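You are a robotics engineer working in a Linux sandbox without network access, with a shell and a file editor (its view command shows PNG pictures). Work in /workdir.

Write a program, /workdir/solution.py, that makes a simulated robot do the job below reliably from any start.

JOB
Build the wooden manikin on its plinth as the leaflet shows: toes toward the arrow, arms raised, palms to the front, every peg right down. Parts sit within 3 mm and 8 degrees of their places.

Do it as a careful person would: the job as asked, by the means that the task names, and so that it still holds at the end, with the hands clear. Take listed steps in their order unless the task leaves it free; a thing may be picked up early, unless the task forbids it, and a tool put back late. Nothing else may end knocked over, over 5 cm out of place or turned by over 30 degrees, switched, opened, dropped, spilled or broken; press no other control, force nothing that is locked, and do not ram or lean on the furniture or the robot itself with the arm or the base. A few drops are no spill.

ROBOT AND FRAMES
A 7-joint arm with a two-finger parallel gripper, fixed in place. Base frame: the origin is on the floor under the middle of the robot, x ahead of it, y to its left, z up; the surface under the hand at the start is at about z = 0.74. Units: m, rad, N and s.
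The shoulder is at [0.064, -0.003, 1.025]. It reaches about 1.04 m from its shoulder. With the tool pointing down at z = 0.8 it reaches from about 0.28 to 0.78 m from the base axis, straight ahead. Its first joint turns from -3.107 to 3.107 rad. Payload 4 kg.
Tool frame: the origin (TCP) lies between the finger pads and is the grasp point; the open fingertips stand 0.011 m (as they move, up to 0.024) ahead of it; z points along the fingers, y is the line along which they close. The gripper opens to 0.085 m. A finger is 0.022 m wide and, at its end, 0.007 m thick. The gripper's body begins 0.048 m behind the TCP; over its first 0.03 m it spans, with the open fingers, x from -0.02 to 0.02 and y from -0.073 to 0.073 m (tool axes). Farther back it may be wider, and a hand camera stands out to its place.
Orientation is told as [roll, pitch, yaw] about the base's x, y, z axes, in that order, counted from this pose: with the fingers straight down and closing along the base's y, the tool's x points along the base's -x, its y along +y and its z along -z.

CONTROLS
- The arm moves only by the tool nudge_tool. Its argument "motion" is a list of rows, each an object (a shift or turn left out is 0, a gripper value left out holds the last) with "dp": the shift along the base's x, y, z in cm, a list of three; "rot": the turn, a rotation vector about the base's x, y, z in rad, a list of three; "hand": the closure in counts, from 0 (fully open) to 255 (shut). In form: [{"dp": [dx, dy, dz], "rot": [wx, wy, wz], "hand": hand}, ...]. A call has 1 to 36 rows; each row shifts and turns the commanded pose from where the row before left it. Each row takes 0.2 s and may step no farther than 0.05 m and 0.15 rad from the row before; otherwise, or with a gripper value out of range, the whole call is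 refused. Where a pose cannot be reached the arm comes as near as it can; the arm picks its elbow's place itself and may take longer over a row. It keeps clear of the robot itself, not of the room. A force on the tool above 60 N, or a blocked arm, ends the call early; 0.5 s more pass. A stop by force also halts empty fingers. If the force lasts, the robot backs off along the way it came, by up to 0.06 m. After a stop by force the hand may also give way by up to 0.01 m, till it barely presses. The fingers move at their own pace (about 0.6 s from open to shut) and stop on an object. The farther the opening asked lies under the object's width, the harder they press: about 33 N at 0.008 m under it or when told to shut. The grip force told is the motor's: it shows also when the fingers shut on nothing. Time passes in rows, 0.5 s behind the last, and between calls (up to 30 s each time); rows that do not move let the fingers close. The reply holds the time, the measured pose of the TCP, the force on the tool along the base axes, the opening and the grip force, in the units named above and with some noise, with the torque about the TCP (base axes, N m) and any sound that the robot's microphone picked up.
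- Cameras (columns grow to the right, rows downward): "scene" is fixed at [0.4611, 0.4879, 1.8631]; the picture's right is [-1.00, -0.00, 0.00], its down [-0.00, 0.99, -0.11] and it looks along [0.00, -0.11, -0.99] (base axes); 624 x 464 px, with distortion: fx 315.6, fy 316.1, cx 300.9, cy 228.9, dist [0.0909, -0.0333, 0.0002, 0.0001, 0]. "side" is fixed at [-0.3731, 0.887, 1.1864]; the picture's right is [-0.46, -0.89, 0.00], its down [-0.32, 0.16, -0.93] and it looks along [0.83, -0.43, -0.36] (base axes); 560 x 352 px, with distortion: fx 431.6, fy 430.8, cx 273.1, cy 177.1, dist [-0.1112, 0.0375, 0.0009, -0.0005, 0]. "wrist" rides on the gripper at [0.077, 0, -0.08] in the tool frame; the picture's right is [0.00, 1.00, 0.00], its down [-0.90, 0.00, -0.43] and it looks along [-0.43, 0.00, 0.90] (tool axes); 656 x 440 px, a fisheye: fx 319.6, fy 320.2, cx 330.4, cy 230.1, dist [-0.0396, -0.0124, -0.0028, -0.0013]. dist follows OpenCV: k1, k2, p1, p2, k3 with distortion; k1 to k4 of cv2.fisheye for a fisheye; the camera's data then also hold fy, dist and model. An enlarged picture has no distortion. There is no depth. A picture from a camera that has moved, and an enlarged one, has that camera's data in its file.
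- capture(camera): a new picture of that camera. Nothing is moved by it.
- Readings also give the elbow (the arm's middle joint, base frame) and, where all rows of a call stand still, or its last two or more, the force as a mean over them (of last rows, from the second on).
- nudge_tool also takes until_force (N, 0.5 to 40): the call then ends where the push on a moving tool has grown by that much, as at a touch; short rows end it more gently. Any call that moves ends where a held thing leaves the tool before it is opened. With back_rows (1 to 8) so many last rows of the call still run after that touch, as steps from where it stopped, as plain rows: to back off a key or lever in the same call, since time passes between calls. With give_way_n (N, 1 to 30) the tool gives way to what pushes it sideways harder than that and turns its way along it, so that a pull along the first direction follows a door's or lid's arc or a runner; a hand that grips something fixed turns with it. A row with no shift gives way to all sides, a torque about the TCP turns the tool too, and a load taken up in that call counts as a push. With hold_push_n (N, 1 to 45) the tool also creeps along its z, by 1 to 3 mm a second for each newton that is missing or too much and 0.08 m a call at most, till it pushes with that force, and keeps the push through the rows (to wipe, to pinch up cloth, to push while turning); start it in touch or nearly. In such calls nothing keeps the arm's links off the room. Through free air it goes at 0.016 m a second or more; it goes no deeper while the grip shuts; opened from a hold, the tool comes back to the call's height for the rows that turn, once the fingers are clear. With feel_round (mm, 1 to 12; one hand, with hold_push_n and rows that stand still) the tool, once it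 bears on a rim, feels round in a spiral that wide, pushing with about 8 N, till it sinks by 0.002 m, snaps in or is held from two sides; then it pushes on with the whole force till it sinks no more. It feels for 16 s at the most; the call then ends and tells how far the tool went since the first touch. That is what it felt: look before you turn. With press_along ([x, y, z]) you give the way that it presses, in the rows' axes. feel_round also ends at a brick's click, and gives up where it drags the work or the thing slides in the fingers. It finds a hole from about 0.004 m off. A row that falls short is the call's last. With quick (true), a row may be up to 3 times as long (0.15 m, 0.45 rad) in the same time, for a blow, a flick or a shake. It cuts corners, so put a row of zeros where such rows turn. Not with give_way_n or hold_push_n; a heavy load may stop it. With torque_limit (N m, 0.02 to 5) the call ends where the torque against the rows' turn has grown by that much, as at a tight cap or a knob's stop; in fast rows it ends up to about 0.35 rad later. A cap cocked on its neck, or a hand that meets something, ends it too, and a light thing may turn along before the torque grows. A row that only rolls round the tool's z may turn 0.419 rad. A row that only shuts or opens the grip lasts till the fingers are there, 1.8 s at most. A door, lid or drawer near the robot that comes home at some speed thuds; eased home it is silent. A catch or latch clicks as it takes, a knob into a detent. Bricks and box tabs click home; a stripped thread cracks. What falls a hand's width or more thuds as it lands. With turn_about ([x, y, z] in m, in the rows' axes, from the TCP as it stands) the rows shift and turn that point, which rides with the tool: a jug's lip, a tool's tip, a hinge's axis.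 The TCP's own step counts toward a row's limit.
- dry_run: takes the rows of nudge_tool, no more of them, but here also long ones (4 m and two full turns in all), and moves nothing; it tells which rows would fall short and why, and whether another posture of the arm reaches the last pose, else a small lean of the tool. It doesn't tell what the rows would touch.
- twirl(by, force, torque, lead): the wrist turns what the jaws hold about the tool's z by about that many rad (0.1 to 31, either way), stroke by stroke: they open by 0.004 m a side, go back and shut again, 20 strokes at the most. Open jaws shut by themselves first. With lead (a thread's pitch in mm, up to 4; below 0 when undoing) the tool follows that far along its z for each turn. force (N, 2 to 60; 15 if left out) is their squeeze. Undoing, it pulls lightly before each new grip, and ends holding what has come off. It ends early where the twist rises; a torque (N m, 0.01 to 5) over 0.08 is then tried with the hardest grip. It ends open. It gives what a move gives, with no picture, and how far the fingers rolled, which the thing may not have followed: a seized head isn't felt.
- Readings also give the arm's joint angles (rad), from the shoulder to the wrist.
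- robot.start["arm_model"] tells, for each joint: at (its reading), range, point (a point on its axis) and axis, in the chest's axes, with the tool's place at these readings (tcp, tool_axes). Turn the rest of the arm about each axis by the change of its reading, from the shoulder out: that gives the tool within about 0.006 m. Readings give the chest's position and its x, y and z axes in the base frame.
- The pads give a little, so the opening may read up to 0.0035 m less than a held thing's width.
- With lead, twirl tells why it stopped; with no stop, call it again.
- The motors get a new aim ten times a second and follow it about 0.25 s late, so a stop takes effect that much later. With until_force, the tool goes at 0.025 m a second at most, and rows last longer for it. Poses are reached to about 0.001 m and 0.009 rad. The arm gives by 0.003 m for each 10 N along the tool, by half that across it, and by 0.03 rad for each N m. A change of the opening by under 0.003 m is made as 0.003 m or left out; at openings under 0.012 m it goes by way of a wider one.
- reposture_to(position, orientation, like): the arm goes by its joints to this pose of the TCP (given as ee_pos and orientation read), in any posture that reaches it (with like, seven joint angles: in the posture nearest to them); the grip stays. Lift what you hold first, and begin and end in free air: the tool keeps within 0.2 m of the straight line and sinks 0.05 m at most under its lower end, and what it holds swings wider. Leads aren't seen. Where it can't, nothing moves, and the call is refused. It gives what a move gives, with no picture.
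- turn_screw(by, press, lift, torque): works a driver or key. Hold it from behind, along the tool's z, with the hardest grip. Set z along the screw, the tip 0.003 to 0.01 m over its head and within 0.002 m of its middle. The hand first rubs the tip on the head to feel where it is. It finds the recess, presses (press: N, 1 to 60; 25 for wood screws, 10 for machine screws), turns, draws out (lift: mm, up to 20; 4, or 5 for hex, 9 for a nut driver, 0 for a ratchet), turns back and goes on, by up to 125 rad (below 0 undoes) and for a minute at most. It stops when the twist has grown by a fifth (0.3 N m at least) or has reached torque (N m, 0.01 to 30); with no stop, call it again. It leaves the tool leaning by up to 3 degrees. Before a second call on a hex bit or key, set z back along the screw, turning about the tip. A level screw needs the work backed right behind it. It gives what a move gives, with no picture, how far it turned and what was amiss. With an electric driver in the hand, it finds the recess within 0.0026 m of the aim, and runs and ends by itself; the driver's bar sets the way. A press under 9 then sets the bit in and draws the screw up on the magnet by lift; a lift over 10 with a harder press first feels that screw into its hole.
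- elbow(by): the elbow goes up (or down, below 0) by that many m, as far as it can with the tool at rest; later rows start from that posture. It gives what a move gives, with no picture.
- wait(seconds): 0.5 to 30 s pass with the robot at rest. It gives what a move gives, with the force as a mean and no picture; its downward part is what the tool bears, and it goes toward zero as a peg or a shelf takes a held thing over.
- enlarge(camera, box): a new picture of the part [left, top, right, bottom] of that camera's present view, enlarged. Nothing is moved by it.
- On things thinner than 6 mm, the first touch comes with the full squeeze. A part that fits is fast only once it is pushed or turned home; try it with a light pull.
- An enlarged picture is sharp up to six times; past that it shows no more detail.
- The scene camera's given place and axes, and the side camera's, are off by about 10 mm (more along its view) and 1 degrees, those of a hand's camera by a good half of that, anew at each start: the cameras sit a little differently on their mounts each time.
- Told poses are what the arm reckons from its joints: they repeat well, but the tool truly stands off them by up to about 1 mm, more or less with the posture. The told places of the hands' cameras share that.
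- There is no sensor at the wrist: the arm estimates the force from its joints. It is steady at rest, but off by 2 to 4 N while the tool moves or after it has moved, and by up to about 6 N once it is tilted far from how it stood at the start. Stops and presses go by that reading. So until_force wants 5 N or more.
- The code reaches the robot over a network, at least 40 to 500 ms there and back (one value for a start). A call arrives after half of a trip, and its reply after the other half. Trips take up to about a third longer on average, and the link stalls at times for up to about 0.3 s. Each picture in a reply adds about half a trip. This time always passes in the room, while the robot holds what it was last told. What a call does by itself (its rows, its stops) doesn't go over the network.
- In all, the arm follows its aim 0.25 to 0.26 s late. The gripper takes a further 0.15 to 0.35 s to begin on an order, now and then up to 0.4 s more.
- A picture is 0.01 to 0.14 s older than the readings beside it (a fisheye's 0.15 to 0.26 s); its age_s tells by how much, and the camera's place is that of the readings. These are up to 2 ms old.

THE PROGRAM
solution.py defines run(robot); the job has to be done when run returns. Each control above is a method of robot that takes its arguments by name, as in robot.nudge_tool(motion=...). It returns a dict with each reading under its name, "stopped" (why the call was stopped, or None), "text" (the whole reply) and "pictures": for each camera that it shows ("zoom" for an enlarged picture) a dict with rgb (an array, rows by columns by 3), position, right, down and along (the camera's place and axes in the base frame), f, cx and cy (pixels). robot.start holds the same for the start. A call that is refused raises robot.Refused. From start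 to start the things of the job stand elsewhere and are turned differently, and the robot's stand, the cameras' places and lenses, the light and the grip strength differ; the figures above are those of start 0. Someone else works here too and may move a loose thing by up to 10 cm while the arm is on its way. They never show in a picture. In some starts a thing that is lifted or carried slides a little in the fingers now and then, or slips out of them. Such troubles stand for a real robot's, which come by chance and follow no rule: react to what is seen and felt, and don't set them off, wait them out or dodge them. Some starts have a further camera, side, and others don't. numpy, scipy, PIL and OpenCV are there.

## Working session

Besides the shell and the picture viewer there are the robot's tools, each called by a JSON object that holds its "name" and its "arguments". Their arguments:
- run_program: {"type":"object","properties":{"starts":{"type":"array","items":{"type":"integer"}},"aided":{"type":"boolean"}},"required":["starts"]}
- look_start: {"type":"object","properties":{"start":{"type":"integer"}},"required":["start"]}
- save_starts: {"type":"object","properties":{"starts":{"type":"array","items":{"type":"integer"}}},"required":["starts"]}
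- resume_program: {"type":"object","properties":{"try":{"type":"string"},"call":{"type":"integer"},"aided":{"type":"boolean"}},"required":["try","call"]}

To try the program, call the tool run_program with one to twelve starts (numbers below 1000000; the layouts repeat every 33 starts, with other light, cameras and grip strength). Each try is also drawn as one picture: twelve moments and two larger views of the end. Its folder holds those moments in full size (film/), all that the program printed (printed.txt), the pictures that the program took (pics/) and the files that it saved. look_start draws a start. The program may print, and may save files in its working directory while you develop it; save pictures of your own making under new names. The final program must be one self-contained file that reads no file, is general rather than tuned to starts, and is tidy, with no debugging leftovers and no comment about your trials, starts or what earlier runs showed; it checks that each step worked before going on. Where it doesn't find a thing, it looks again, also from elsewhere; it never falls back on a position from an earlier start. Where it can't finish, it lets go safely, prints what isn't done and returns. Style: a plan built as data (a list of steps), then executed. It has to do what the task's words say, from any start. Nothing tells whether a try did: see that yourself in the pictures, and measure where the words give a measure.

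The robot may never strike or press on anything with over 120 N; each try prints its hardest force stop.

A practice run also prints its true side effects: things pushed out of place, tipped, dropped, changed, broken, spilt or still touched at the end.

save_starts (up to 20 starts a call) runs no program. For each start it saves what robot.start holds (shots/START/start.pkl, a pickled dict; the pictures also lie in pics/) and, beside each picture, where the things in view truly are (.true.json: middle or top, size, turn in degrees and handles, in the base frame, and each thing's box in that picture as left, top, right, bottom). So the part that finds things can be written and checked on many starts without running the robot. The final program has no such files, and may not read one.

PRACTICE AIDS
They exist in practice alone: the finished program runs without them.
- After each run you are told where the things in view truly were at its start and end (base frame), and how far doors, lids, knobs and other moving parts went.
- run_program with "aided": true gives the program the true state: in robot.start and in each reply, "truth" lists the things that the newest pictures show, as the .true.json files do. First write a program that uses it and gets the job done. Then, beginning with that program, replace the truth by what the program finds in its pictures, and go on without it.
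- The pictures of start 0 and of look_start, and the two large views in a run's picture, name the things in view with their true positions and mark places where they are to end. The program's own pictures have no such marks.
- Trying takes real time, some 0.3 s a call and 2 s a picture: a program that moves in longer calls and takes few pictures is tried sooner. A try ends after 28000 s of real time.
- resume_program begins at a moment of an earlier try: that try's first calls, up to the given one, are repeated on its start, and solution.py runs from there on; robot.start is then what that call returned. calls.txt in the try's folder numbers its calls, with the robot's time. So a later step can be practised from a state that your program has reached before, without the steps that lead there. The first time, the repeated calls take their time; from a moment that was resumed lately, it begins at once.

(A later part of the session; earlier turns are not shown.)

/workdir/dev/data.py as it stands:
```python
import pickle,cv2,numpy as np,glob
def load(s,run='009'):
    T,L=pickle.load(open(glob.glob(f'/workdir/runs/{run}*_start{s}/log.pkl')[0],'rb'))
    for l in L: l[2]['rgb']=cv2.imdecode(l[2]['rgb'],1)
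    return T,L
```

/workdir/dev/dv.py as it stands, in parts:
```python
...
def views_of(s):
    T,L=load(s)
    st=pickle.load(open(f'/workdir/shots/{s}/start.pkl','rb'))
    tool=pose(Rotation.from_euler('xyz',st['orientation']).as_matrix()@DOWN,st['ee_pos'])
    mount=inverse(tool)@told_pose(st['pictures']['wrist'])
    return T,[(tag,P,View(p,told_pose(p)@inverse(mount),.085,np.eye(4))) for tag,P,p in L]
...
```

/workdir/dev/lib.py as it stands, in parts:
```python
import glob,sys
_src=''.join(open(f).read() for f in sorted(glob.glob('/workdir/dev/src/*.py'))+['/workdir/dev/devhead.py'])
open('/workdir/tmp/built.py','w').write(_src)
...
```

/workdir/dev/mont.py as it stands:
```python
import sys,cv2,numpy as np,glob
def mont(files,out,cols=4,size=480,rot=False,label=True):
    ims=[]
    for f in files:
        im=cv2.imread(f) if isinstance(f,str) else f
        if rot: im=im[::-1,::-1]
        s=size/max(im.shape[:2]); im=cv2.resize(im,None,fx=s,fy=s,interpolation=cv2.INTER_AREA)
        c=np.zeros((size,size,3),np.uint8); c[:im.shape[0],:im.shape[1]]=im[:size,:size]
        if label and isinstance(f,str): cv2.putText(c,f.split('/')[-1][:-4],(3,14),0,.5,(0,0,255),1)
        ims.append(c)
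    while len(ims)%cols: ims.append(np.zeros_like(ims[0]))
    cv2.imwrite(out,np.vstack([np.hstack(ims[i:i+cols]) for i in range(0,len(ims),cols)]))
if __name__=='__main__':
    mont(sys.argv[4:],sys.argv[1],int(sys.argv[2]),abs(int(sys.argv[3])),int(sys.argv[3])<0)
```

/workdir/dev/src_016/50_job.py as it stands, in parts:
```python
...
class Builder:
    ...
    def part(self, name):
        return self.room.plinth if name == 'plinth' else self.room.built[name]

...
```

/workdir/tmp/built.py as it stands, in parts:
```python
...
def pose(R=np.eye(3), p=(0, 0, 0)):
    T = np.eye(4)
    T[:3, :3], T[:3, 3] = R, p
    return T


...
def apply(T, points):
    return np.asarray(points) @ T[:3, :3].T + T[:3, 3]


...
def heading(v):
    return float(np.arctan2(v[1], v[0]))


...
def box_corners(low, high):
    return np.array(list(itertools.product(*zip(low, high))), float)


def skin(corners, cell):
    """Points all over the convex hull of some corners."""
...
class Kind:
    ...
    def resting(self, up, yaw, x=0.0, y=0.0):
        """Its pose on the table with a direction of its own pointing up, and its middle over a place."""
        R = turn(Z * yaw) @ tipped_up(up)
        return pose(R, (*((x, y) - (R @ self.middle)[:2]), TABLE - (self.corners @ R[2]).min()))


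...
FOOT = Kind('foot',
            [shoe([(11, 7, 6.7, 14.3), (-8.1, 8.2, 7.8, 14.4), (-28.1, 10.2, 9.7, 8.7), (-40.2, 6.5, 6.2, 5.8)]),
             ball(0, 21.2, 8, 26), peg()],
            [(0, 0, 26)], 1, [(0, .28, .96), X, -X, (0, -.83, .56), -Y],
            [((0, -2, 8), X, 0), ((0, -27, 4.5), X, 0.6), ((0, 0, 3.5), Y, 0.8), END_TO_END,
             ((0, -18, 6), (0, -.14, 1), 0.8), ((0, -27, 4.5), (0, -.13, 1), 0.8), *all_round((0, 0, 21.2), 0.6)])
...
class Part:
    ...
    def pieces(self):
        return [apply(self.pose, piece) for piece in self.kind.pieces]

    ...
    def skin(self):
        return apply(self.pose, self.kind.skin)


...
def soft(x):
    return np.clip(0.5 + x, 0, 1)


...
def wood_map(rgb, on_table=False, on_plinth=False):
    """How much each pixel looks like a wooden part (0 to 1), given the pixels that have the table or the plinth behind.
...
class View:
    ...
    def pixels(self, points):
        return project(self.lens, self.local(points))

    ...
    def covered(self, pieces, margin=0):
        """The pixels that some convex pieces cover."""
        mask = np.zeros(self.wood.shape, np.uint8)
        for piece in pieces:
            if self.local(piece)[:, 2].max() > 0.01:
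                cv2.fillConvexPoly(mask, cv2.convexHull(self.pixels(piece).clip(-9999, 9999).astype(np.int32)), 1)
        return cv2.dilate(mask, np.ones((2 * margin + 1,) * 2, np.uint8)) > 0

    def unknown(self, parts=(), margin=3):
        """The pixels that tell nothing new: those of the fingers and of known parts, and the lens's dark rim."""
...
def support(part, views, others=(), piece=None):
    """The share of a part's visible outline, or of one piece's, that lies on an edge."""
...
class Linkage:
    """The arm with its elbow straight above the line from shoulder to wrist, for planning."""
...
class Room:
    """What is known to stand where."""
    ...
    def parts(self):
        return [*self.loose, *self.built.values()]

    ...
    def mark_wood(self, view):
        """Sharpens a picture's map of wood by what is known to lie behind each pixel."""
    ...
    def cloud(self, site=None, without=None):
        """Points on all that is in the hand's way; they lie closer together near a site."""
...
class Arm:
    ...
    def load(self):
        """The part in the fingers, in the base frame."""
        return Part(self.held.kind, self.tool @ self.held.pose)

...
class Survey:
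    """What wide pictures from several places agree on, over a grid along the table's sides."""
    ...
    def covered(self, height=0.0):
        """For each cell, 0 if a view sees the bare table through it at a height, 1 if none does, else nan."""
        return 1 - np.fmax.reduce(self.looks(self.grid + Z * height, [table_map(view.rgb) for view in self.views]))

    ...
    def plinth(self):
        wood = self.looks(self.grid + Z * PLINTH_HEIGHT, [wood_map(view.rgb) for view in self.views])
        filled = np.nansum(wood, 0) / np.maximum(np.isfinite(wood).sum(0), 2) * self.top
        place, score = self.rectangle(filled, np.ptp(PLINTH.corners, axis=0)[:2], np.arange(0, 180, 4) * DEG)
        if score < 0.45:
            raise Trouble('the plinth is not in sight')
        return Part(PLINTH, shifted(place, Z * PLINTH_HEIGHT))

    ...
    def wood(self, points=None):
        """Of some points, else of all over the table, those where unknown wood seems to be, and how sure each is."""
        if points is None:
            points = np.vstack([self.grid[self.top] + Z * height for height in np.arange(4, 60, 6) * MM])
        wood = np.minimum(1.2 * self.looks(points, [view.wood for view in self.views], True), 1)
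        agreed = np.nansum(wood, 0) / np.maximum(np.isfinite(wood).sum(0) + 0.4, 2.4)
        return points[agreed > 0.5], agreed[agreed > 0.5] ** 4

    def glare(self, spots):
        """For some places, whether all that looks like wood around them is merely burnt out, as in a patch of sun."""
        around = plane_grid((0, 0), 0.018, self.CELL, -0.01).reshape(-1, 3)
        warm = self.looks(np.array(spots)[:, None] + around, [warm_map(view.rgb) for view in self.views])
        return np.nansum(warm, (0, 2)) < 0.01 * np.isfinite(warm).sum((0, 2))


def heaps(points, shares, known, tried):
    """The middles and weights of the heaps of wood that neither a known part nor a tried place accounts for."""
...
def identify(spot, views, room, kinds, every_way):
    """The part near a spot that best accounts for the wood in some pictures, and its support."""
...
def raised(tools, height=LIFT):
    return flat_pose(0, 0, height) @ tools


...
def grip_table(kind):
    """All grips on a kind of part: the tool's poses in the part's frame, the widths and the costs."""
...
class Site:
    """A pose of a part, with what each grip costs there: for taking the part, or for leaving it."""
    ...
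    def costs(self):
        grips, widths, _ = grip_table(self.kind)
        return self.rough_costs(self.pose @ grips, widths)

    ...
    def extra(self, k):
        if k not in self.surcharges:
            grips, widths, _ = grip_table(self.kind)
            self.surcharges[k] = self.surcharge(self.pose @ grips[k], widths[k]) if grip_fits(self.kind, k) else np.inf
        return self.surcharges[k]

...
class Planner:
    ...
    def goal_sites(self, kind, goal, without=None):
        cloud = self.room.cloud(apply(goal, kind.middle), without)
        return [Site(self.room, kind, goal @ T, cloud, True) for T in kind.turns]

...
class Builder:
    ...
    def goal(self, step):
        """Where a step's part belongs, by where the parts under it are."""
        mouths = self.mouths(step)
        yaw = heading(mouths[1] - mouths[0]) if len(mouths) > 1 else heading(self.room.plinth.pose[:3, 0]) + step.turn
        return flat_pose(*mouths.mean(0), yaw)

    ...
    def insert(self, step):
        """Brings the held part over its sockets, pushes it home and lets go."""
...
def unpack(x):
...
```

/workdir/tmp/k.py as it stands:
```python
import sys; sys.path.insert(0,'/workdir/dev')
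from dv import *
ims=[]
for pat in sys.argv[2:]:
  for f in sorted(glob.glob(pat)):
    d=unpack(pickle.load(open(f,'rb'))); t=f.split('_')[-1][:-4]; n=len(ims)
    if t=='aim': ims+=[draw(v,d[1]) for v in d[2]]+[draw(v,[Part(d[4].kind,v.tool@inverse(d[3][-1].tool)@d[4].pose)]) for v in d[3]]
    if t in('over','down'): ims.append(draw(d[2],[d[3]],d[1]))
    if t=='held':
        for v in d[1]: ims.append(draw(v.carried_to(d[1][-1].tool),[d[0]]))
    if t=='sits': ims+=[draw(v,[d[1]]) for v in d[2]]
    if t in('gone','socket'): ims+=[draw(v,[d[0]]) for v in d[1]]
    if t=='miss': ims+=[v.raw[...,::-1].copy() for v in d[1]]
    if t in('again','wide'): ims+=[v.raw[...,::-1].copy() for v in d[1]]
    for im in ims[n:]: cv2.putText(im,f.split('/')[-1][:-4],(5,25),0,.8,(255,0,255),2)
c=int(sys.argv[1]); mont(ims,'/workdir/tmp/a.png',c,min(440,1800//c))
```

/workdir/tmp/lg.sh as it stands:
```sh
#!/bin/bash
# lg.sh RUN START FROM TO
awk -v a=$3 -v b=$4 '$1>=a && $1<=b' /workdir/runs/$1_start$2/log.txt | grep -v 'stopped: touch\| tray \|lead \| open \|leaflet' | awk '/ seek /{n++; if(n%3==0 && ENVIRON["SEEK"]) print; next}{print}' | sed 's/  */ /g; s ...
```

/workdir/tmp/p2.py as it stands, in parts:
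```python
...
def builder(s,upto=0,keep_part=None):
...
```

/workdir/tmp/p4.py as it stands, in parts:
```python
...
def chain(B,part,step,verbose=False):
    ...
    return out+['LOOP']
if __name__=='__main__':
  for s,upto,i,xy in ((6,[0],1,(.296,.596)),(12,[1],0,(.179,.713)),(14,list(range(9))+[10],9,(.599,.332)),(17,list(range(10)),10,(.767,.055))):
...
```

View /workdir/tmp/a.png

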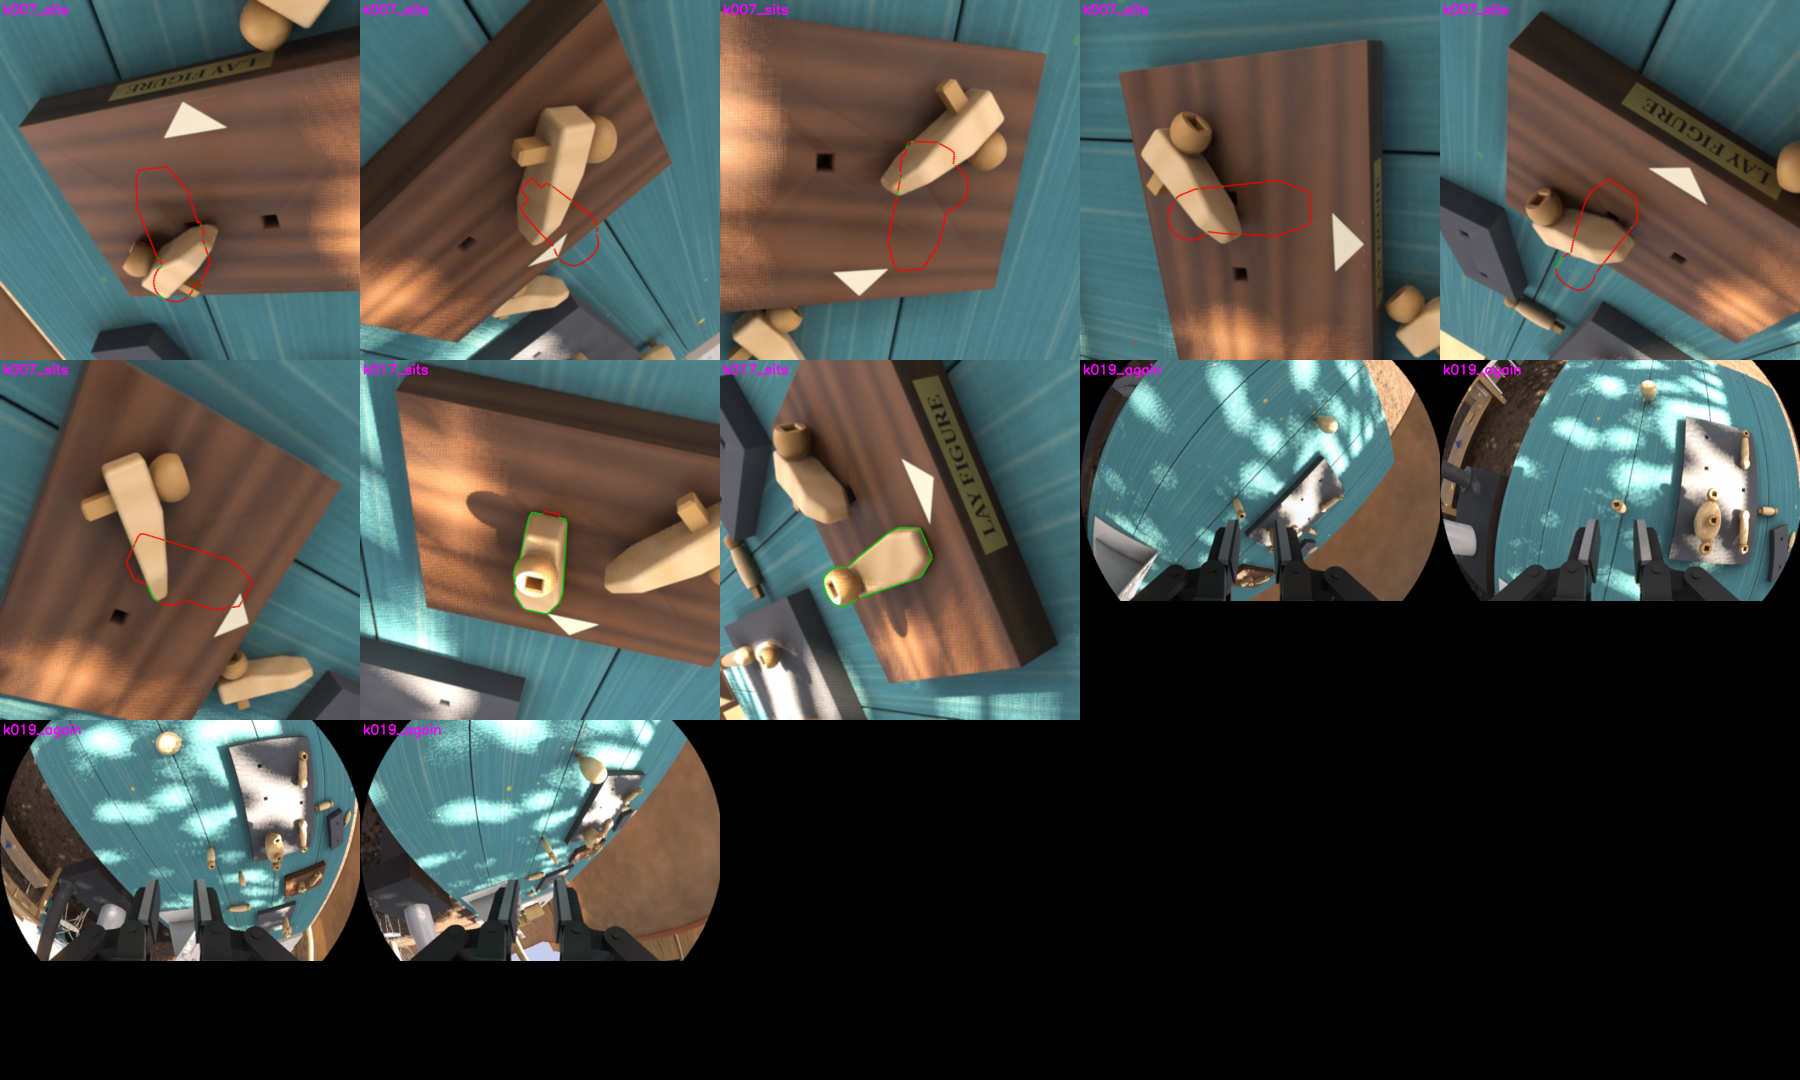

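```bash
cd /workdir; cat dev/lib.py | head -20; cat > tmp/q1.py <<'EOF'
import sys; sys.path.insert(0,'/workdir/dev')
from dv import *
import time
def room_of(run):
    d=unpack(pickle.load(open(glob.glob(run+'/k*_room.pkl')[0],'rb')))
    s=int(run.split('start')[-1])%33
    room=Room(Linkage(pickle.load(open(f'/workdir/shots/{s}/start.pkl','rb'))))
    for k in ('table','edges','leaflet','trays','plinth','loose'): setattr(room,k,d[k])
    room.unknown_height=0
    return room
def K(run,n): return unpack(pickle.load(open(glob.glob(f'{run}/k{n:03d}_*.pkl')[0],'rb')))
if __name__=='__main__':
    run='/workdir/runs/018_start30'; room=room_of(run)
    room.loose=[p for p in room.loose if p.kind is not FOOT]
    views=K(run,7)[2]
    for v in views: room.mark_wood(v)
    for vs in (views[:3],views[3:]):
        t=time.time(); part,share=identify(np.array((.753,.004,.764)),vs,room,[FOOT],False); print(part and part.middle,share,time.time()-t)
    corners,wide=K(run,30)
    room.built={'a':K(run,17)[1]}
    for v in wide: room.mark_wood(v)
    sv=Survey(room,corners,wide); pts,sh=sv.wood()
    found=heaps(pts,sh,room.parts(),[])
    print([(np.round(s[:2]*1e3),int(w),bool(g)) for (s,w),g in zip(found,sv.glare([f[0] for f in found]))])
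    ims=[(v.wood*255).astype(np.uint8)[...,None].repeat(3,2) for v in views[:4]]
    for v in wide:
        c=v.pixels(room.plinth.middle)
        if (c>30).all() and (c<v.size-30).all():
            ims+=[cv2.resize(cv2.getRectSubPix(im,(120,120),(float(c[0]),float(c[1]))),(360,360)) for im in (v.raw[...,::-1].copy(),(v.wood*255).astype(np.uint8)[...,None].repeat(3,2))]
    mont(ims,'/workdir/tmp/a.png',6,280)
EOF
python3 tmp/q1.py
```

```text
import glob,sys
_src=''.join(open(f).read() for f in sorted(glob.glob('/workdir/dev/src/*.py'))+['/workdir/dev/devhead.py'])
open('/workdir/tmp/built.py','w').write(_src)
exec(compile(_src,'/workdir/tmp/built.py','exec'))
np.set_printoptions(precision=3,suppress=True,linewidth=200)
from mont import mont
import pickle,json,time
LOG=_LOG
None 0 0.2603001594543457
None 0 0.18089985847473145
[(array([629., 262.]), 146, True), (array([631., 411.]), 124, True), (array([561., 413.]), 123, True), (array([386., 472.]), 115, True), (array([757.,  10.]), 88, False), (array([633., 482.]), 70, True), (array([662., 242.]), 67, True), (array([607., 303.]), 62, True), (array([589., 261.]), 47, True), (array([658., 287.]), 42, True), (array([596., 412.]), 36, True), (array([552.,  67.]), 22, True), (array([582., 333.]), 20, True), (array([733., -59.]), 17, False), (array([ 663., -353.]), 15, True), (array([641., 545.]), 11, True), (array([ 678., -404.]), 9, False), (array([468., 575.]), 6, True), (array([ 790., -496.]), 4, False), (array([ 667., -156.]), 3, True), (array([ 562., -343.]), 2, False)]
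```

View /workdir/tmp/a.png

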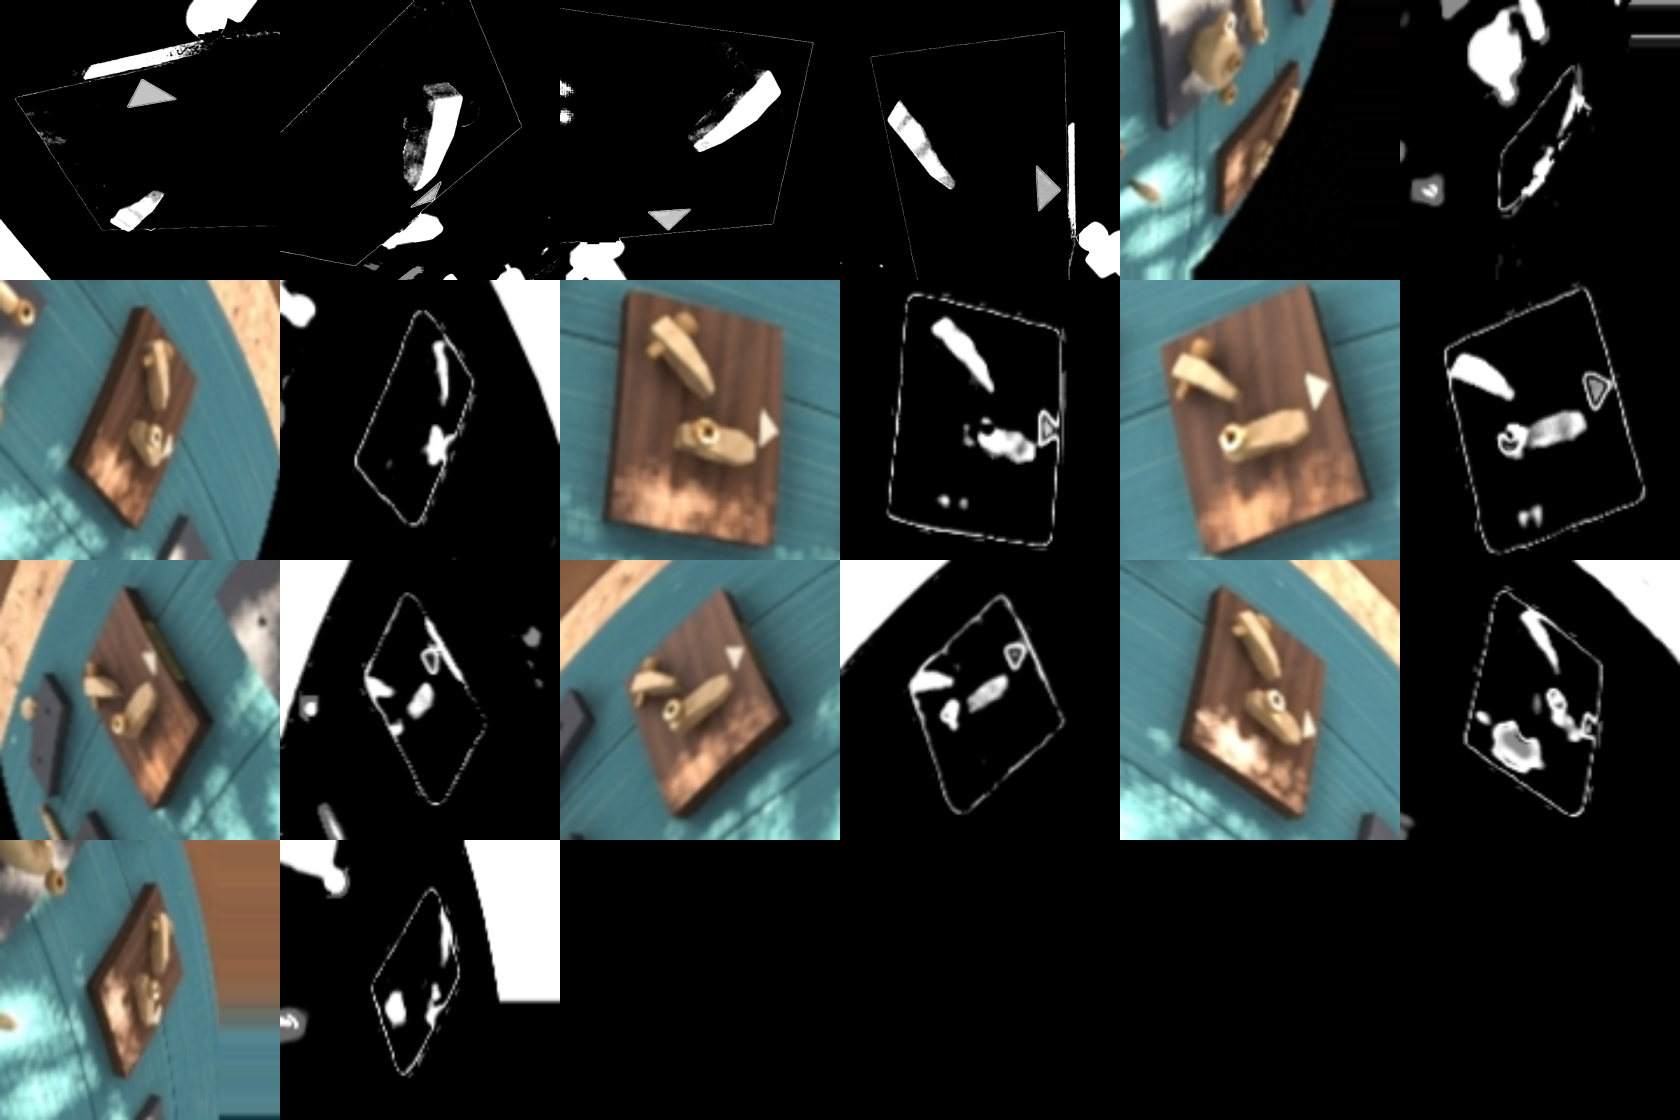

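```bash
cd /workdir; cat > tmp/q2.py <<'EOF'
from q1 import *
data=[]
for run in sorted(glob.glob('/workdir/runs/01[678]_*')):
    if not glob.glob(run+'/k*_room.pkl'): continue
    try: room=room_of(run)
    except Exception as e: print(run,e); continue
    n=0; feet=[]
    for f in sorted(glob.glob(run+'/k*_sits.pkl')):
        name,part,views=unpack(pickle.load(open(f,'rb')))
        if 'foot' not in name: break
        if support(part,views)<0.6: continue
        feet.append(part)
        for v in views:
            top=v.covered([apply(room.plinth.pose,box_corners((-.067,-.05,-1e-4),(.067,.05,0)))])
            whole=v.covered(room.plinth.pieces)
            foot=cv2.erode(v.covered([apply(part.pose,p) for p in part.kind.pieces[:2]]).astype(np.uint8),np.ones((7,7)))>0
            bg=top&~v.unknown(feet+[p for p in room.loose],8)&~v.covered([apply(room.plinth.pose,ARROW)],8)
            data.append((run[-12:],v.rgb,foot&whole,bg,whole))
pickle.dump(data,open('/workdir/tmp/plinthpix.pkl','wb'))
last=None
for run,rgb,foot,bg,whole in data:
    if run==last: continue
    last=run
    r,g,b=np.moveaxis(rgb.astype(np.float32),-1,0)
    hue=(g-b)/np.maximum(r-b,5); p=g/(r+1)
    q=lambda x,m,ps: ' '.join('%.2f'%a for a in np.percentile(x[m],ps))
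    print(run,'hue plinth',q(hue,bg,(5,50,95)),'| foot',q(hue,foot,(5,25,50)),'  pale',q(p,bg,(5,50,95)),'|',q(p,foot,(5,25,50)),'  green',q(g/255,bg,(5,50,95)),'|',q(g/255,foot,(5,25,50)))
EOF
cd tmp; python3 q2.py
```

```text
s/016_start0 hue plinth 0.38 0.43 0.46 | foot 0.52 0.55 0.56   pale 0.65 0.70 0.73 | 0.70 0.77 0.79   green 0.12 0.15 0.17 | 0.16 0.22 0.24
s/016_start3 hue plinth 0.29 0.36 0.41 | foot 0.45 0.50 0.53   pale 0.71 0.74 0.80 | 0.71 0.78 0.81   green 0.31 0.47 0.56 | 0.38 0.51 0.63
s/016_start4 hue plinth 0.33 0.37 0.60 | foot 0.45 0.49 0.55   pale 0.63 0.68 0.91 | 0.67 0.74 0.81   green 0.22 0.29 0.90 | 0.33 0.44 0.79
s/016_start9 hue plinth 0.20 0.36 0.65 | foot 0.46 0.49 0.52   pale 0.63 0.72 0.98 | 0.65 0.70 0.75   green 0.20 0.25 0.95 | 0.20 0.33 0.49
s/017_start0 hue plinth 0.33 0.38 0.44 | foot 0.52 0.55 0.58   pale 0.66 0.73 0.78 | 0.71 0.76 0.78   green 0.15 0.19 0.24 | 0.17 0.24 0.27
s/017_start1 hue plinth 0.35 0.42 0.46 | foot 0.00 0.42 0.44   pale 0.69 0.73 0.85 | 0.65 0.69 0.73   green 0.13 0.57 0.80 | 0.19 0.23 0.26
/017_start12 hue plinth 0.32 0.35 0.38 | foot 0.50 0.53 0.55   pale 0.70 0.74 0.79 | 0.72 0.78 0.83   green 0.32 0.42 0.50 | 0.40 0.61 0.80
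/017_start14 hue plinth 0.26 0.33 0.38 | foot 0.49 0.53 0.56   pale 0.71 0.74 0.77 | 0.74 0.80 0.83   green 0.28 0.34 0.43 | 0.38 0.55 0.67
/017_start15 hue plinth 0.20 0.43 0.47 | foot 0.46 0.50 0.52   pale 0.68 0.72 0.80 | 0.68 0.73 0.76   green 0.11 0.44 0.55 | 0.15 0.19 0.22
/017_start17 hue plinth 0.21 0.29 0.35 | foot 0.49 0.50 0.52   pale 0.69 0.75 0.80 | 0.70 0.75 0.77   green 0.22 0.28 0.32 | 0.23 0.35 0.39
s/017_start3 hue plinth 0.28 0.33 0.40 | foot 0.45 0.51 0.56   pale 0.68 0.72 0.75 | 0.72 0.79 0.83   green 0.29 0.36 0.47 | 0.36 0.50 0.76
s/017_start6 hue plinth 0.33 0.38 0.42 | foot 0.50 0.53 0.55   pale 0.70 0.74 0.78 | 0.75 0.80 0.81   green 0.23 0.27 0.31 | 0.28 0.37 0.41
/018_start12 hue plinth 0.32 0.35 0.37 | foot 0.50 0.53 0.55   pale 0.70 0.74 0.79 | 0.72 0.78 0.84   green 0.33 0.42 0.51 | 0.40 0.62 0.82
/018_start14 hue plinth 0.26 0.33 0.38 | foot 0.49 0.53 0.56   pale 0.70 0.73 0.77 | 0.74 0.80 0.83   green 0.26 0.32 0.40 | 0.35 0.51 0.63
/018_start17 hue plinth 0.30 0.35 0.39 | foot 0.50 0.51 0.53   pale 0.69 0.72 0.75 | 0.72 0.79 0.82   green 0.21 0.24 0.27 | 0.24 0.34 0.37
/018_start18 hue plinth 0.31 0.35 0.39 | foot 0.46 0.48 0.49   pale 0.67 0.70 0.75 | 0.68 0.74 0.77   green 0.20 0.23 0.28 | 0.23 0.32 0.35
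/018_start22 hue plinth 0.35 0.38 0.41 | foot 0.52 0.55 0.57   pale 0.70 0.73 0.78 | 0.69 0.77 0.78   green 0.31 0.36 0.41 | 0.30 0.49 0.54
/018_start24 hue plinth 0.38 0.44 0.53 | foot 0.40 0.49 0.51   pale 0.70 0.77 0.90 | 0.68 0.75 0.79   green 0.15 0.47 0.77 | 0.21 0.26 0.29
/018_start30 hue plinth 0.32 0.35 0.55 | foot 0.44 0.49 0.51   pale 0.65 0.70 0.82 | 0.69 0.75 0.77   green 0.22 0.32 0.78 | 0.36 0.45 0.59
/018_start31 hue plinth 0.38 0.51 0.96 | foot 0.49 0.52 0.56   pale 0.70 0.83 0.99 | 0.70 0.78 0.80   green 0.16 0.63 0.91 | 0.21 0.29 0.32
/018_start32 hue plinth 0.39 0.45 0.51 | foot -0.20 0.51 0.54   pale 0.69 0.74 0.83 | 0.71 0.76 0.80   green 0.26 0.47 0.69 | 0.29 0.39 0.43
```

```bash
cd /workdir/tmp; cat > q3.py <<'EOF'
from q1 import *
data=pickle.load(open('/workdir/tmp/plinthpix.pkl','rb'))
def new(rgb,on):
    red, green, blue = np.moveaxis(rgb.astype(np.float32), -1, 0)
    wood=wood_map(rgb)
    white = max(np.percentile(green[::3, ::3], 99.9), 225)
    hue=((green-blue)/np.maximum(red-blue,5))[on]
    limit=np.clip(np.percentile(hue,25)+0.09,0.42,0.48)+0.12*soft((red[on]-0.75*white)/(0.4*white))
    wood[on]*=soft((hue-limit)/0.05)
    return wood
ims=[];last=None
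for run,rgb,foot,bg,whole in data:
    a=wood_map(rgb,False,whole); b=new(rgb,whole)
    if run==last: continue
    last=run
    print(run,'old %.2f %.2f  new %.2f %.2f'%(a[foot].mean(),a[bg].mean(),b[foot].mean(),b[bg].mean()))
    if len(ims)<48 and run[-7:] not in ('_start0',) : ims+=[rgb[...,::-1].copy(),(b*255).astype(np.uint8)[...,None].repeat(3,2)]
mont(ims,'/workdir/tmp/a.png',8,210)
EOF
python3 q3.py
```

```text
s/016_start0 old 0.65 0.00  new 1.00 0.02
s/016_start3 old 0.46 0.03  new 0.83 0.00
s/016_start4 old 0.52 0.09  new 0.74 0.09
s/016_start9 old 0.33 0.16  new 0.99 0.15
s/017_start0 old 0.22 0.00  new 1.00 0.00
s/017_start1 old 0.20 0.14  new 0.20 0.00
/017_start12 old 0.66 0.02  new 0.80 0.00
/017_start14 old 0.69 0.00  new 0.99 0.00
/017_start15 old 0.28 0.01  new 0.85 0.00
/017_start17 old 0.27 0.02  new 0.99 0.00
s/017_start3 old 0.64 0.00  new 0.93 0.00
s/017_start6 old 0.57 0.00  new 0.95 0.00
/018_start12 old 0.66 0.02  new 0.86 0.00
/018_start14 old 0.68 0.00  new 0.99 0.00
/018_start17 old 0.63 0.00  new 0.98 0.00
/018_start18 old 0.30 0.00  new 0.92 0.00
/018_start22 old 0.29 0.00  new 0.94 0.00
/018_start24 old 0.24 0.29  new 0.72 0.01
/018_start30 old 0.42 0.07  new 0.71 0.13
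/018_start31 old 0.31 0.47  new 0.86 0.30
/018_start32 old 0.30 0.12  new 0.79 0.02
```

View /workdir/tmp/a.png

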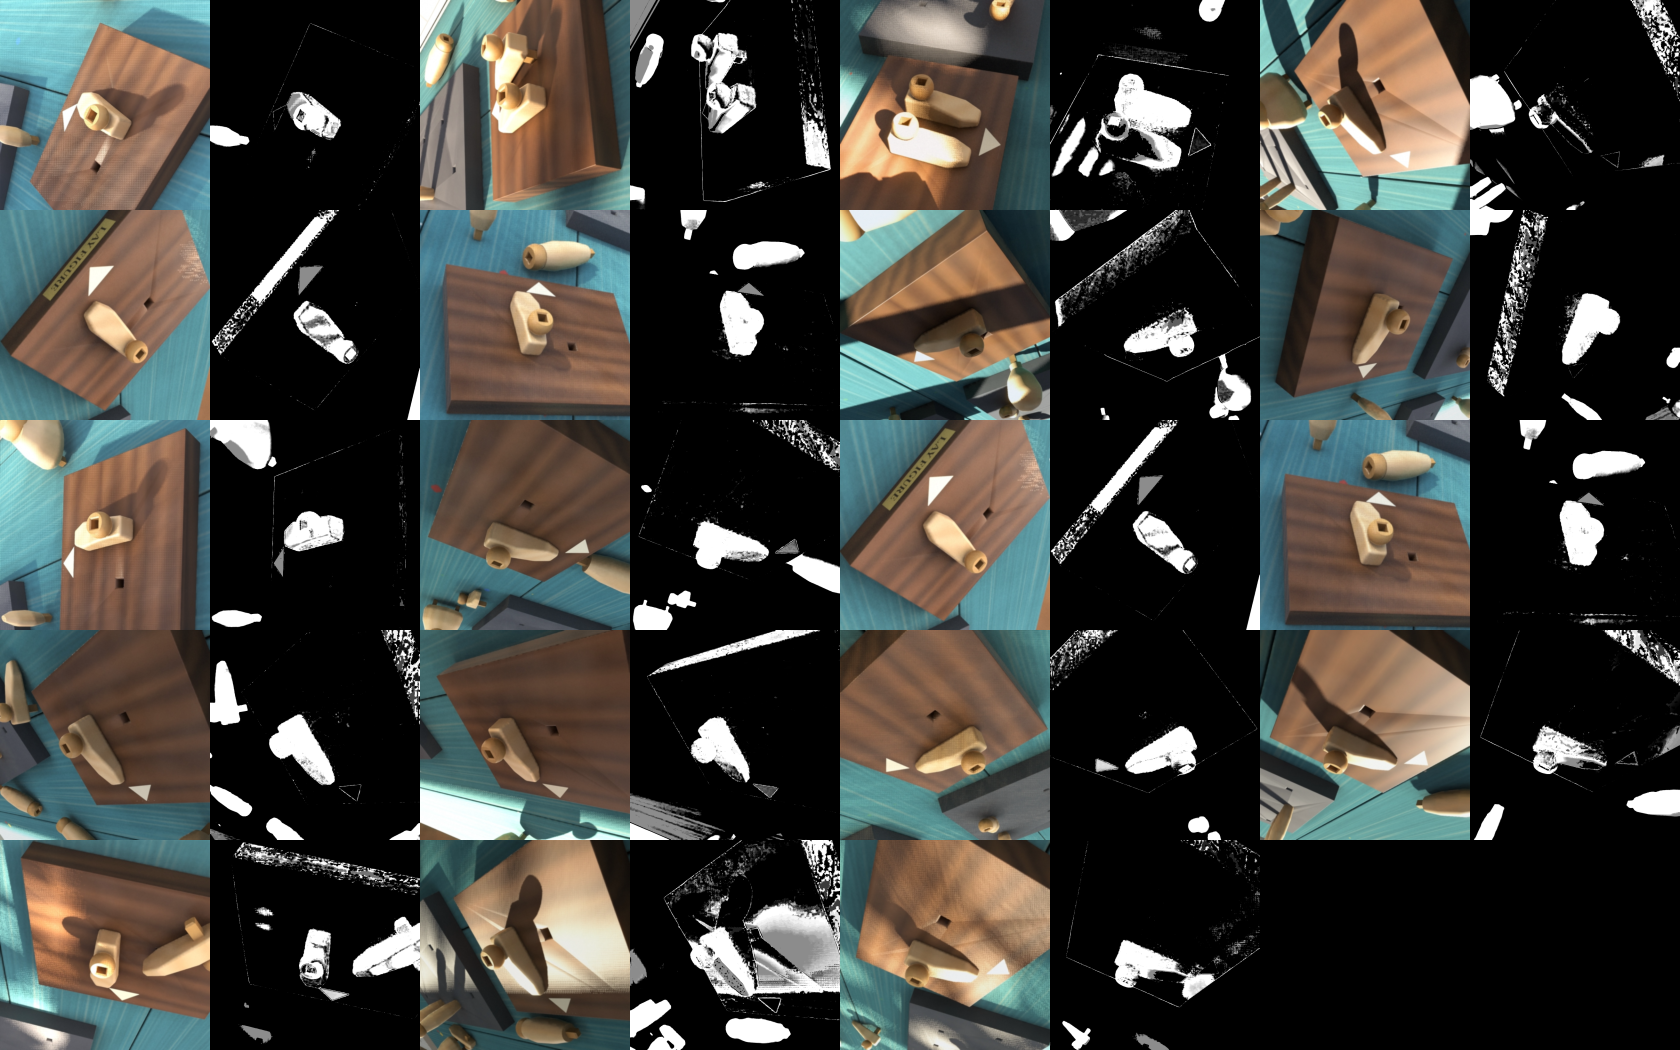

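```bash
cd /workdir; for s in 12 14 17 22 24; do echo "--- $s"; grep '==\|TROUBLE\|explored\|END' runs/018_start$s/log.txt | grep -v 'cost 0\.\|cost 1\..*final' | sed 's/  */ /g; s/tcp.*//' | cut -c1-100; done; python3 tmp/k.py 5 'runs/018_start*/k*_gone.pkl'
```

```text
--- 12
 506 explored; missing [] surveys 1 [ 0.04 -2.75 2.84 -1.91 4.03 13.66 -0.41 -0.8 0.21 1.19 -0.66]
 506 == left foot cost 2.21 final w 15.8 tilts 31 45 
 626 == right foot cost 7.78 rest 89 w 11.4 tilts 5 5 
 707 == right foot cost 4.00 final w 15.8 tilts 60 30 
1244 == right thigh cost 3.05 final w 24.2 tilts 31 60 
1355 TROUBLE a hips is not where it was
1472 == hips cost 4.35 rest 96 w 58.2 tilts 11 7 
2548 END [] cpu 322
--- 14
 467 explored; missing [] surveys 1 [-3.67 -0.08 -3.8 -0.72 -3.42 -8.9 0.56 0.08 0.3 1.11 -0.63]
1058 == left thigh cost 2.01 final w 24.2 tilts 30 60 
1262 == chest cost 6.71 rest 0 w 15.8 tilts 49 75 
1532 == right upper arm cost 15.76 rest 141 w 71.5 tilts 4 7 
1645 == right upper arm cost 11.87 rest 92 w 71.5 tilts 11 44 
1730 == right upper arm cost 7.01 rest 70 w 71.5 tilts 5 21 
1814 == right upper arm cost 2.58 final w 16.1 tilts 10 62 
2202 == right hand cost 4.51 rest 0 w 11.4 tilts 0 0 
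2495 END [] cpu 358
--- 17
 523 explored; missing [] surveys 1 [ 6.52 4.65 -6.77 -2.11 0.99 -7.24 -0.08 -0.2 0.05 -0.35 -0.2 ]
1371 == hips cost 8.62 rest 96 w 58.2 tilts 26 24 
1451 == hips cost 5.14 rest 0 w 58.2 tilts 51 45 
1535 TROUBLE a hips is not where it was
1664 == hips cost 7.93 rest 96 w 58.2 tilts 37 36 
1733 == hips cost 5.25 rest 0 w 58.2 tilts 51 45 
2263 == left upper arm cost 2.02 final w 16.2 tilts 3 30 
2711 END [] cpu 324
--- 22
 421 explored; missing [] surveys 1 [ 5.75 6.14 3.43 1.87 -3.42 -2.38 -1.12 0.04 0.25 -0.28 0.22]
 924 TROUBLE a thigh is not where it was
1027 == right thigh cost 2.74 final w 20.8 tilts 12 75 
1555 TROUBLE the upper arm slipped out of the fingers
1609 TROUBLE the upper arm slipped out of the fingers
2338 TROUBLE a upper arm is not to be found
2369 == right upper arm cost 12.70 rest 92 w 71.5 tilts 11 44 
2439 == right upper arm cost 7.77 rest 70 w 71.5 tilts 6 21 
2510 == right upper arm cost 3.36 final w 16.1 tilts 19 67 
2720 END ['left upper arm', 'right forearm', 'left forearm', 'right hand', 'left hand'] cpu 340
--- 24
 426 explored; missing [] surveys 1 [-9.53 3.51 -0.23 4.15 -0.83 2.22 0.1 -0.7 -0.68 0.08 -0.23]
1165 TROUBLE a hips is not where it was
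1236 == hips cost 7.20 rest 96 w 58.2 tilts 10 7 
1311 == hips cost 4.99 rest 0 w 58.2 tilts 36 60 
2084 == right hand cost 10.96 rest 92 w 46.4 tilts 9 4 
2227 == left hand cost 10.70 rest 92 w 46.4 tilts 9 4 
2296 == left hand cost 10.93 rest 92 w 46.4 tilts 8 4 
2366 == left hand cost 10.93 rest 92 w 46.4 tilts 8 4 
2432 == left hand cost 10.93 rest 92 w 46.4 tilts 7 12 
2489 == left hand cost 10.92 rest 92 w 46.4 tilts 7 12 
2538 == left hand cost 10.54 rest 92 w 21.0 tilts 8 4 
2603 == left hand cost 10.75 rest 92 w 46.4 tilts 8 4 
2669 == left hand cost 10.87 rest 92 w 46.4 tilts 9 4 
2707 END ['left hand'] cpu 303
```

View /workdir/tmp/a.png

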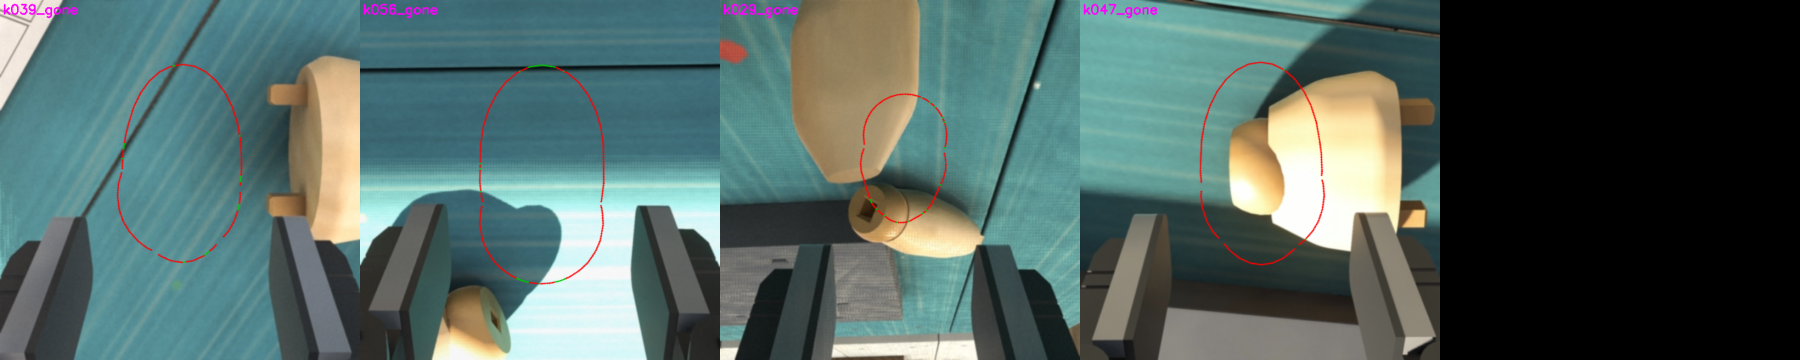

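```bash
cd /workdir; cat tmp/p2.py | head -40; cat tmp/p4.py | head -40; cat tmp/p6.py; tmp/lg.sh 018 24 2220 2440 | cut -c1-110
```

```text
import os; os.environ['OMP_NUM_THREADS']=os.environ['OPENBLAS_NUM_THREADS']='1'
import sys; sys.path.insert(0,'/workdir/dev')
from mock import *
LOG[0]=sys.stdout
def builder(s,upto=0,keep_part=None):
    robot=Mock(s); B=Builder(robot); R=room_file(s)
    for k in ('table','edges','leaflet','trays','plinth','loose'): setattr(B.room,k,R[k])
    room=B.room; room.unknown_height=0
    for step in ([PLAN[i] for i in upto] if isinstance(upto,list) else PLAN[:upto]):
        c=[p for p in room.loose if p.kind is step.kind]
        if keep_part is not None: c.sort(key=lambda p:-np.linalg.norm(p.middle[:2]-keep_part))
        if c: room.loose.remove(c[0])
        room.built[step.name]=Part(step.kind,B.goal(step))
    return B
from p2 import *
def chain(B,part,step,verbose=False):
    out=[]
    for n in range(6):
        m=Planner(B.room).next_move(part,B.goal(step))
        if not m:
            src=Site(B.room,part.kind,part.pose,B.room.cloud(part.middle,part))
            return out+['NOGRIP' if not any(np.isfinite(src.extra(k)) for k in np.flatnonzero(np.isfinite(src.costs))) else 'NOPATH']
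        out.append('%.1f w%.0f t%.0f/%.0f>%s'%(m.cost,m.width*1e3,*[np.arccos(-(T@m.grip)[2,2])/DEG for T in (part.pose,m.target.pose)],'goal' if m.target.final else np.round(m.target.pose[2,:3],1).tolist()))
        if m.target.final: return out
        part.pose=m.target.pose
    return out+['LOOP']
if __name__=='__main__':
  for s,upto,i,xy in ((6,[0],1,(.296,.596)),(12,[1],0,(.179,.713)),(14,list(range(9))+[10],9,(.599,.332)),(17,list(range(10)),10,(.767,.055))):
    B=builder(s,upto,xy); room=B.room; part=min(room.loose,key=lambda p:np.linalg.norm(p.middle[:2]-xy)); t=time.time()
    if s==17: part.pose=part.kind.resting(unit((.21,.02,-.98)),-8*DEG,.774,.088)
    print(s,chain(B,part,PLAN[i]),round(time.time()-t))
from p4 import *
rng=np.random.default_rng(int(sys.argv[1])); rooms=[int(f[:-4]) for f in os.listdir('/workdir/rooms')]; T0=time.time(); N=0
def real_rests(k):
    hulls=[ConvexHull(p) for p in k.pieces]; w=np.average([skin(p,3*MM).mean(0) for p in k.pieces],0,[h.volume for h in hulls]); out=[]
    for u in thinned(k.steady,.15):
        h=lambda v:(w@v-(k.corners@v).min()); a=np.cross(u,unit((.3,.5,.7)))
        m=min(max(h(turn(turn(u*b)@unit(a)*t)@u) for t in np.arange(1,13)*2*DEG)-h(u) for b in np.arange(12)*np.pi/6)
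        if m>.3*MM: out.append(u)
    return out+[u for u in k.lies if u[2]<.99]*2
RR={k:real_rests(k) for k in KINDS}
while time.time()-T0<float(sys.argv[2]):
    s=rng.choice(rooms); i=rng.integers(15); B=builder(s,int(i)); room=B.room; step=PLAN[i]
    c=[p for p in room.loose if p.kind is step.kind]
    if not c: continue
    part=c[0]; m=part.middle; cloud=np.vstack([t.skin[::3] for t in room.things(part) if t.skin[:,2].min()<TABLE+.03]+[skin(room.leaflet,.005)]); tree=cKDTree(cloud[:,:2])
    for _ in range(100):
        up=RR[step.kind][rng.integers(len(RR[step.kind]))]; part.pose=raised(step.kind.resting(up,rng.uniform(0,7),*(m[:2]+rng.uniform(-.07,.07,2))),room.table-TABLE)
        gap=tree.query(part.skin[:,:2])[0].min()
        if gap>.0025 and room.inside(part.skin).min()>.01: break
    t=time.time(); r=np.hypot(*part.middle[:2]); pl=np.linalg.norm((part.middle-room.plinth.middle)[:2]); P0=part.pose; o=chain(B,part,step); N+=1
    if len(o)>2 or 'goal' not in o[-1]: print(s,i,step.name,np.round(up,1).tolist(),'gap %.0f r %.2f pl %.2f'%(gap*1e3,r,pl),'%d'%len(o),o[-1] if 'goal' not in o[-1] else '',o[0][:4],'%.0fs'%(time.time()-t),flush=True)
    if 'goal' not in o[-1]: pickle.dump((s,i,P0),open('/workdir/tmp/fail_%s_%d.pkl'%(sys.argv[1],N),'wb'))
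print(N)
2227 socket forearm [-0.1 -0.12 -0.46] [-0.33 -0.43 -0.02] 0.84
2227 SITS right hand [0.03 0.1 -0.31] [-1.15 -1.31 -0.25] 0.91
2227 == left hand cost 10.70 rest 92 w 46.4 tilts 9 4 tcp [6.5 17.71 12.7 ]
2237 at pick [0.27 0.3 0.31] [-0.38 0.29 0.02] 0.92
2248 closed 47.3 for 46.4 [1.6 -1. -0.9] 32.0
2296 spot [555.18 15.16] hand [553.94 14.76 745.89] 0.91
2296 == left hand cost 10.93 rest 92 w 46.4 tilts 8 4 tcp [8. 18.71 12.7 ]
2312 at pick [0.16 -0.17 0.51] [0.56 -0.16 -0.13] 0.93
2321 closed 47.3 for 46.4 [-0.3 0.7 -0.4] 32.0
2366 spot [555.37 15.65] hand [554.17 15.42 745.55] 0.90
2366 == left hand cost 10.93 rest 92 w 46.4 tilts 8 4 tcp [8. 18.71 12.7 ]
2381 at pick [-0.16 -0.05 0.61] [0.43 -0.25 -0.06] 0.93
2390 closed 47.3 for 46.4 [0.9 -1.8 -1.7] 31.8
2432 spot [555.32 14.96] hand [554.94 15.1 745.9 ] 0.90
2432 == left hand cost 10.93 rest 92 w 46.4 tilts 7 12 tcp [-2.89 20.14 12.7 ]
```

```bash
cd /workdir/tmp; cat > q4.py <<'EOF'
from p4 import *
B=builder(24,14,(.555,.016)); room=B.room; part=[p for p in room.loose if p.kind is HAND][0]
print(part.middle,part.pose[2,:3],HAND.rests,room.table,room.plinth.middle,heading(room.plinth.pose[:3,0])/DEG, part.skin[:,2].min())
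step=PLAN[14]
print(chain(B,part,step))
part=Part(HAND,raised(HAND.resting(HAND.rests[0] if HAND.rests[0][2]<.5 else HAND.rests[1],0.3,.555,.016),room.table-TABLE))
for st in PLAN[13:]:
  B=builder(24,13,(.555,.016)); room=B.room; room.loose=[]
  P=Planner(room); src=Site(room,HAND,part.pose,room.cloud(part.middle)); grips,w,own=grip_table(HAND)
  ok=[k for k in np.flatnonzero(np.isfinite(src.costs)) if np.isfinite(src.extra(k))]
  print(len(ok), sorted(set((round(w[k]*1e3),round(np.arccos(-grips[k][2,2])/DEG)) for k in ok)))
  for g in P.goal_sites(HAND,B.goal(st)):
    print(st.name,sorted(set((round(w[k]*1e3),round(np.arccos(-grips[k][2,2])/DEG),round(float(g.costs[k]),1),round(g.extra(k),1) if np.isfinite(g.costs[k]) else -1) for k in ok if -grips[k][2,2]>.2)))
EOF
python3 q4.py
```

```text
[0.544 0.192 0.746] [ 0.155  0.987 -0.037] [[ 0.054 -0.998 -0.033]
 [-0.054  0.998 -0.033]
 [ 0.     0.     1.   ]] 0.7399269622187264 [0.342 0.378 0.75 ] -44.90615327964036 0.7397103778098563
['10.9 w46 t9/4>[0.1, 1.0, -0.0]', '5.9 w21 t32/60>[0.0, 0.0, 1.0]', '0.2 w11 t0/0>goal']
23 [(21, 60), (21, 75), (21, 90), (21, 105), (21, 120), (21, 150), (46, 90)]
right hand [(21, 60, inf, -1), (21, 75, inf, -1)]
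right hand [(21, 60, inf, -1), (21, 75, inf, -1)]
23 [(21, 60), (21, 75), (21, 90), (21, 105), (21, 120), (21, 150), (46, 90)]
left hand [(21, 60, inf, -1), (21, 75, inf, -1)]
left hand [(21, 60, inf, -1), (21, 75, inf, -1)]
```

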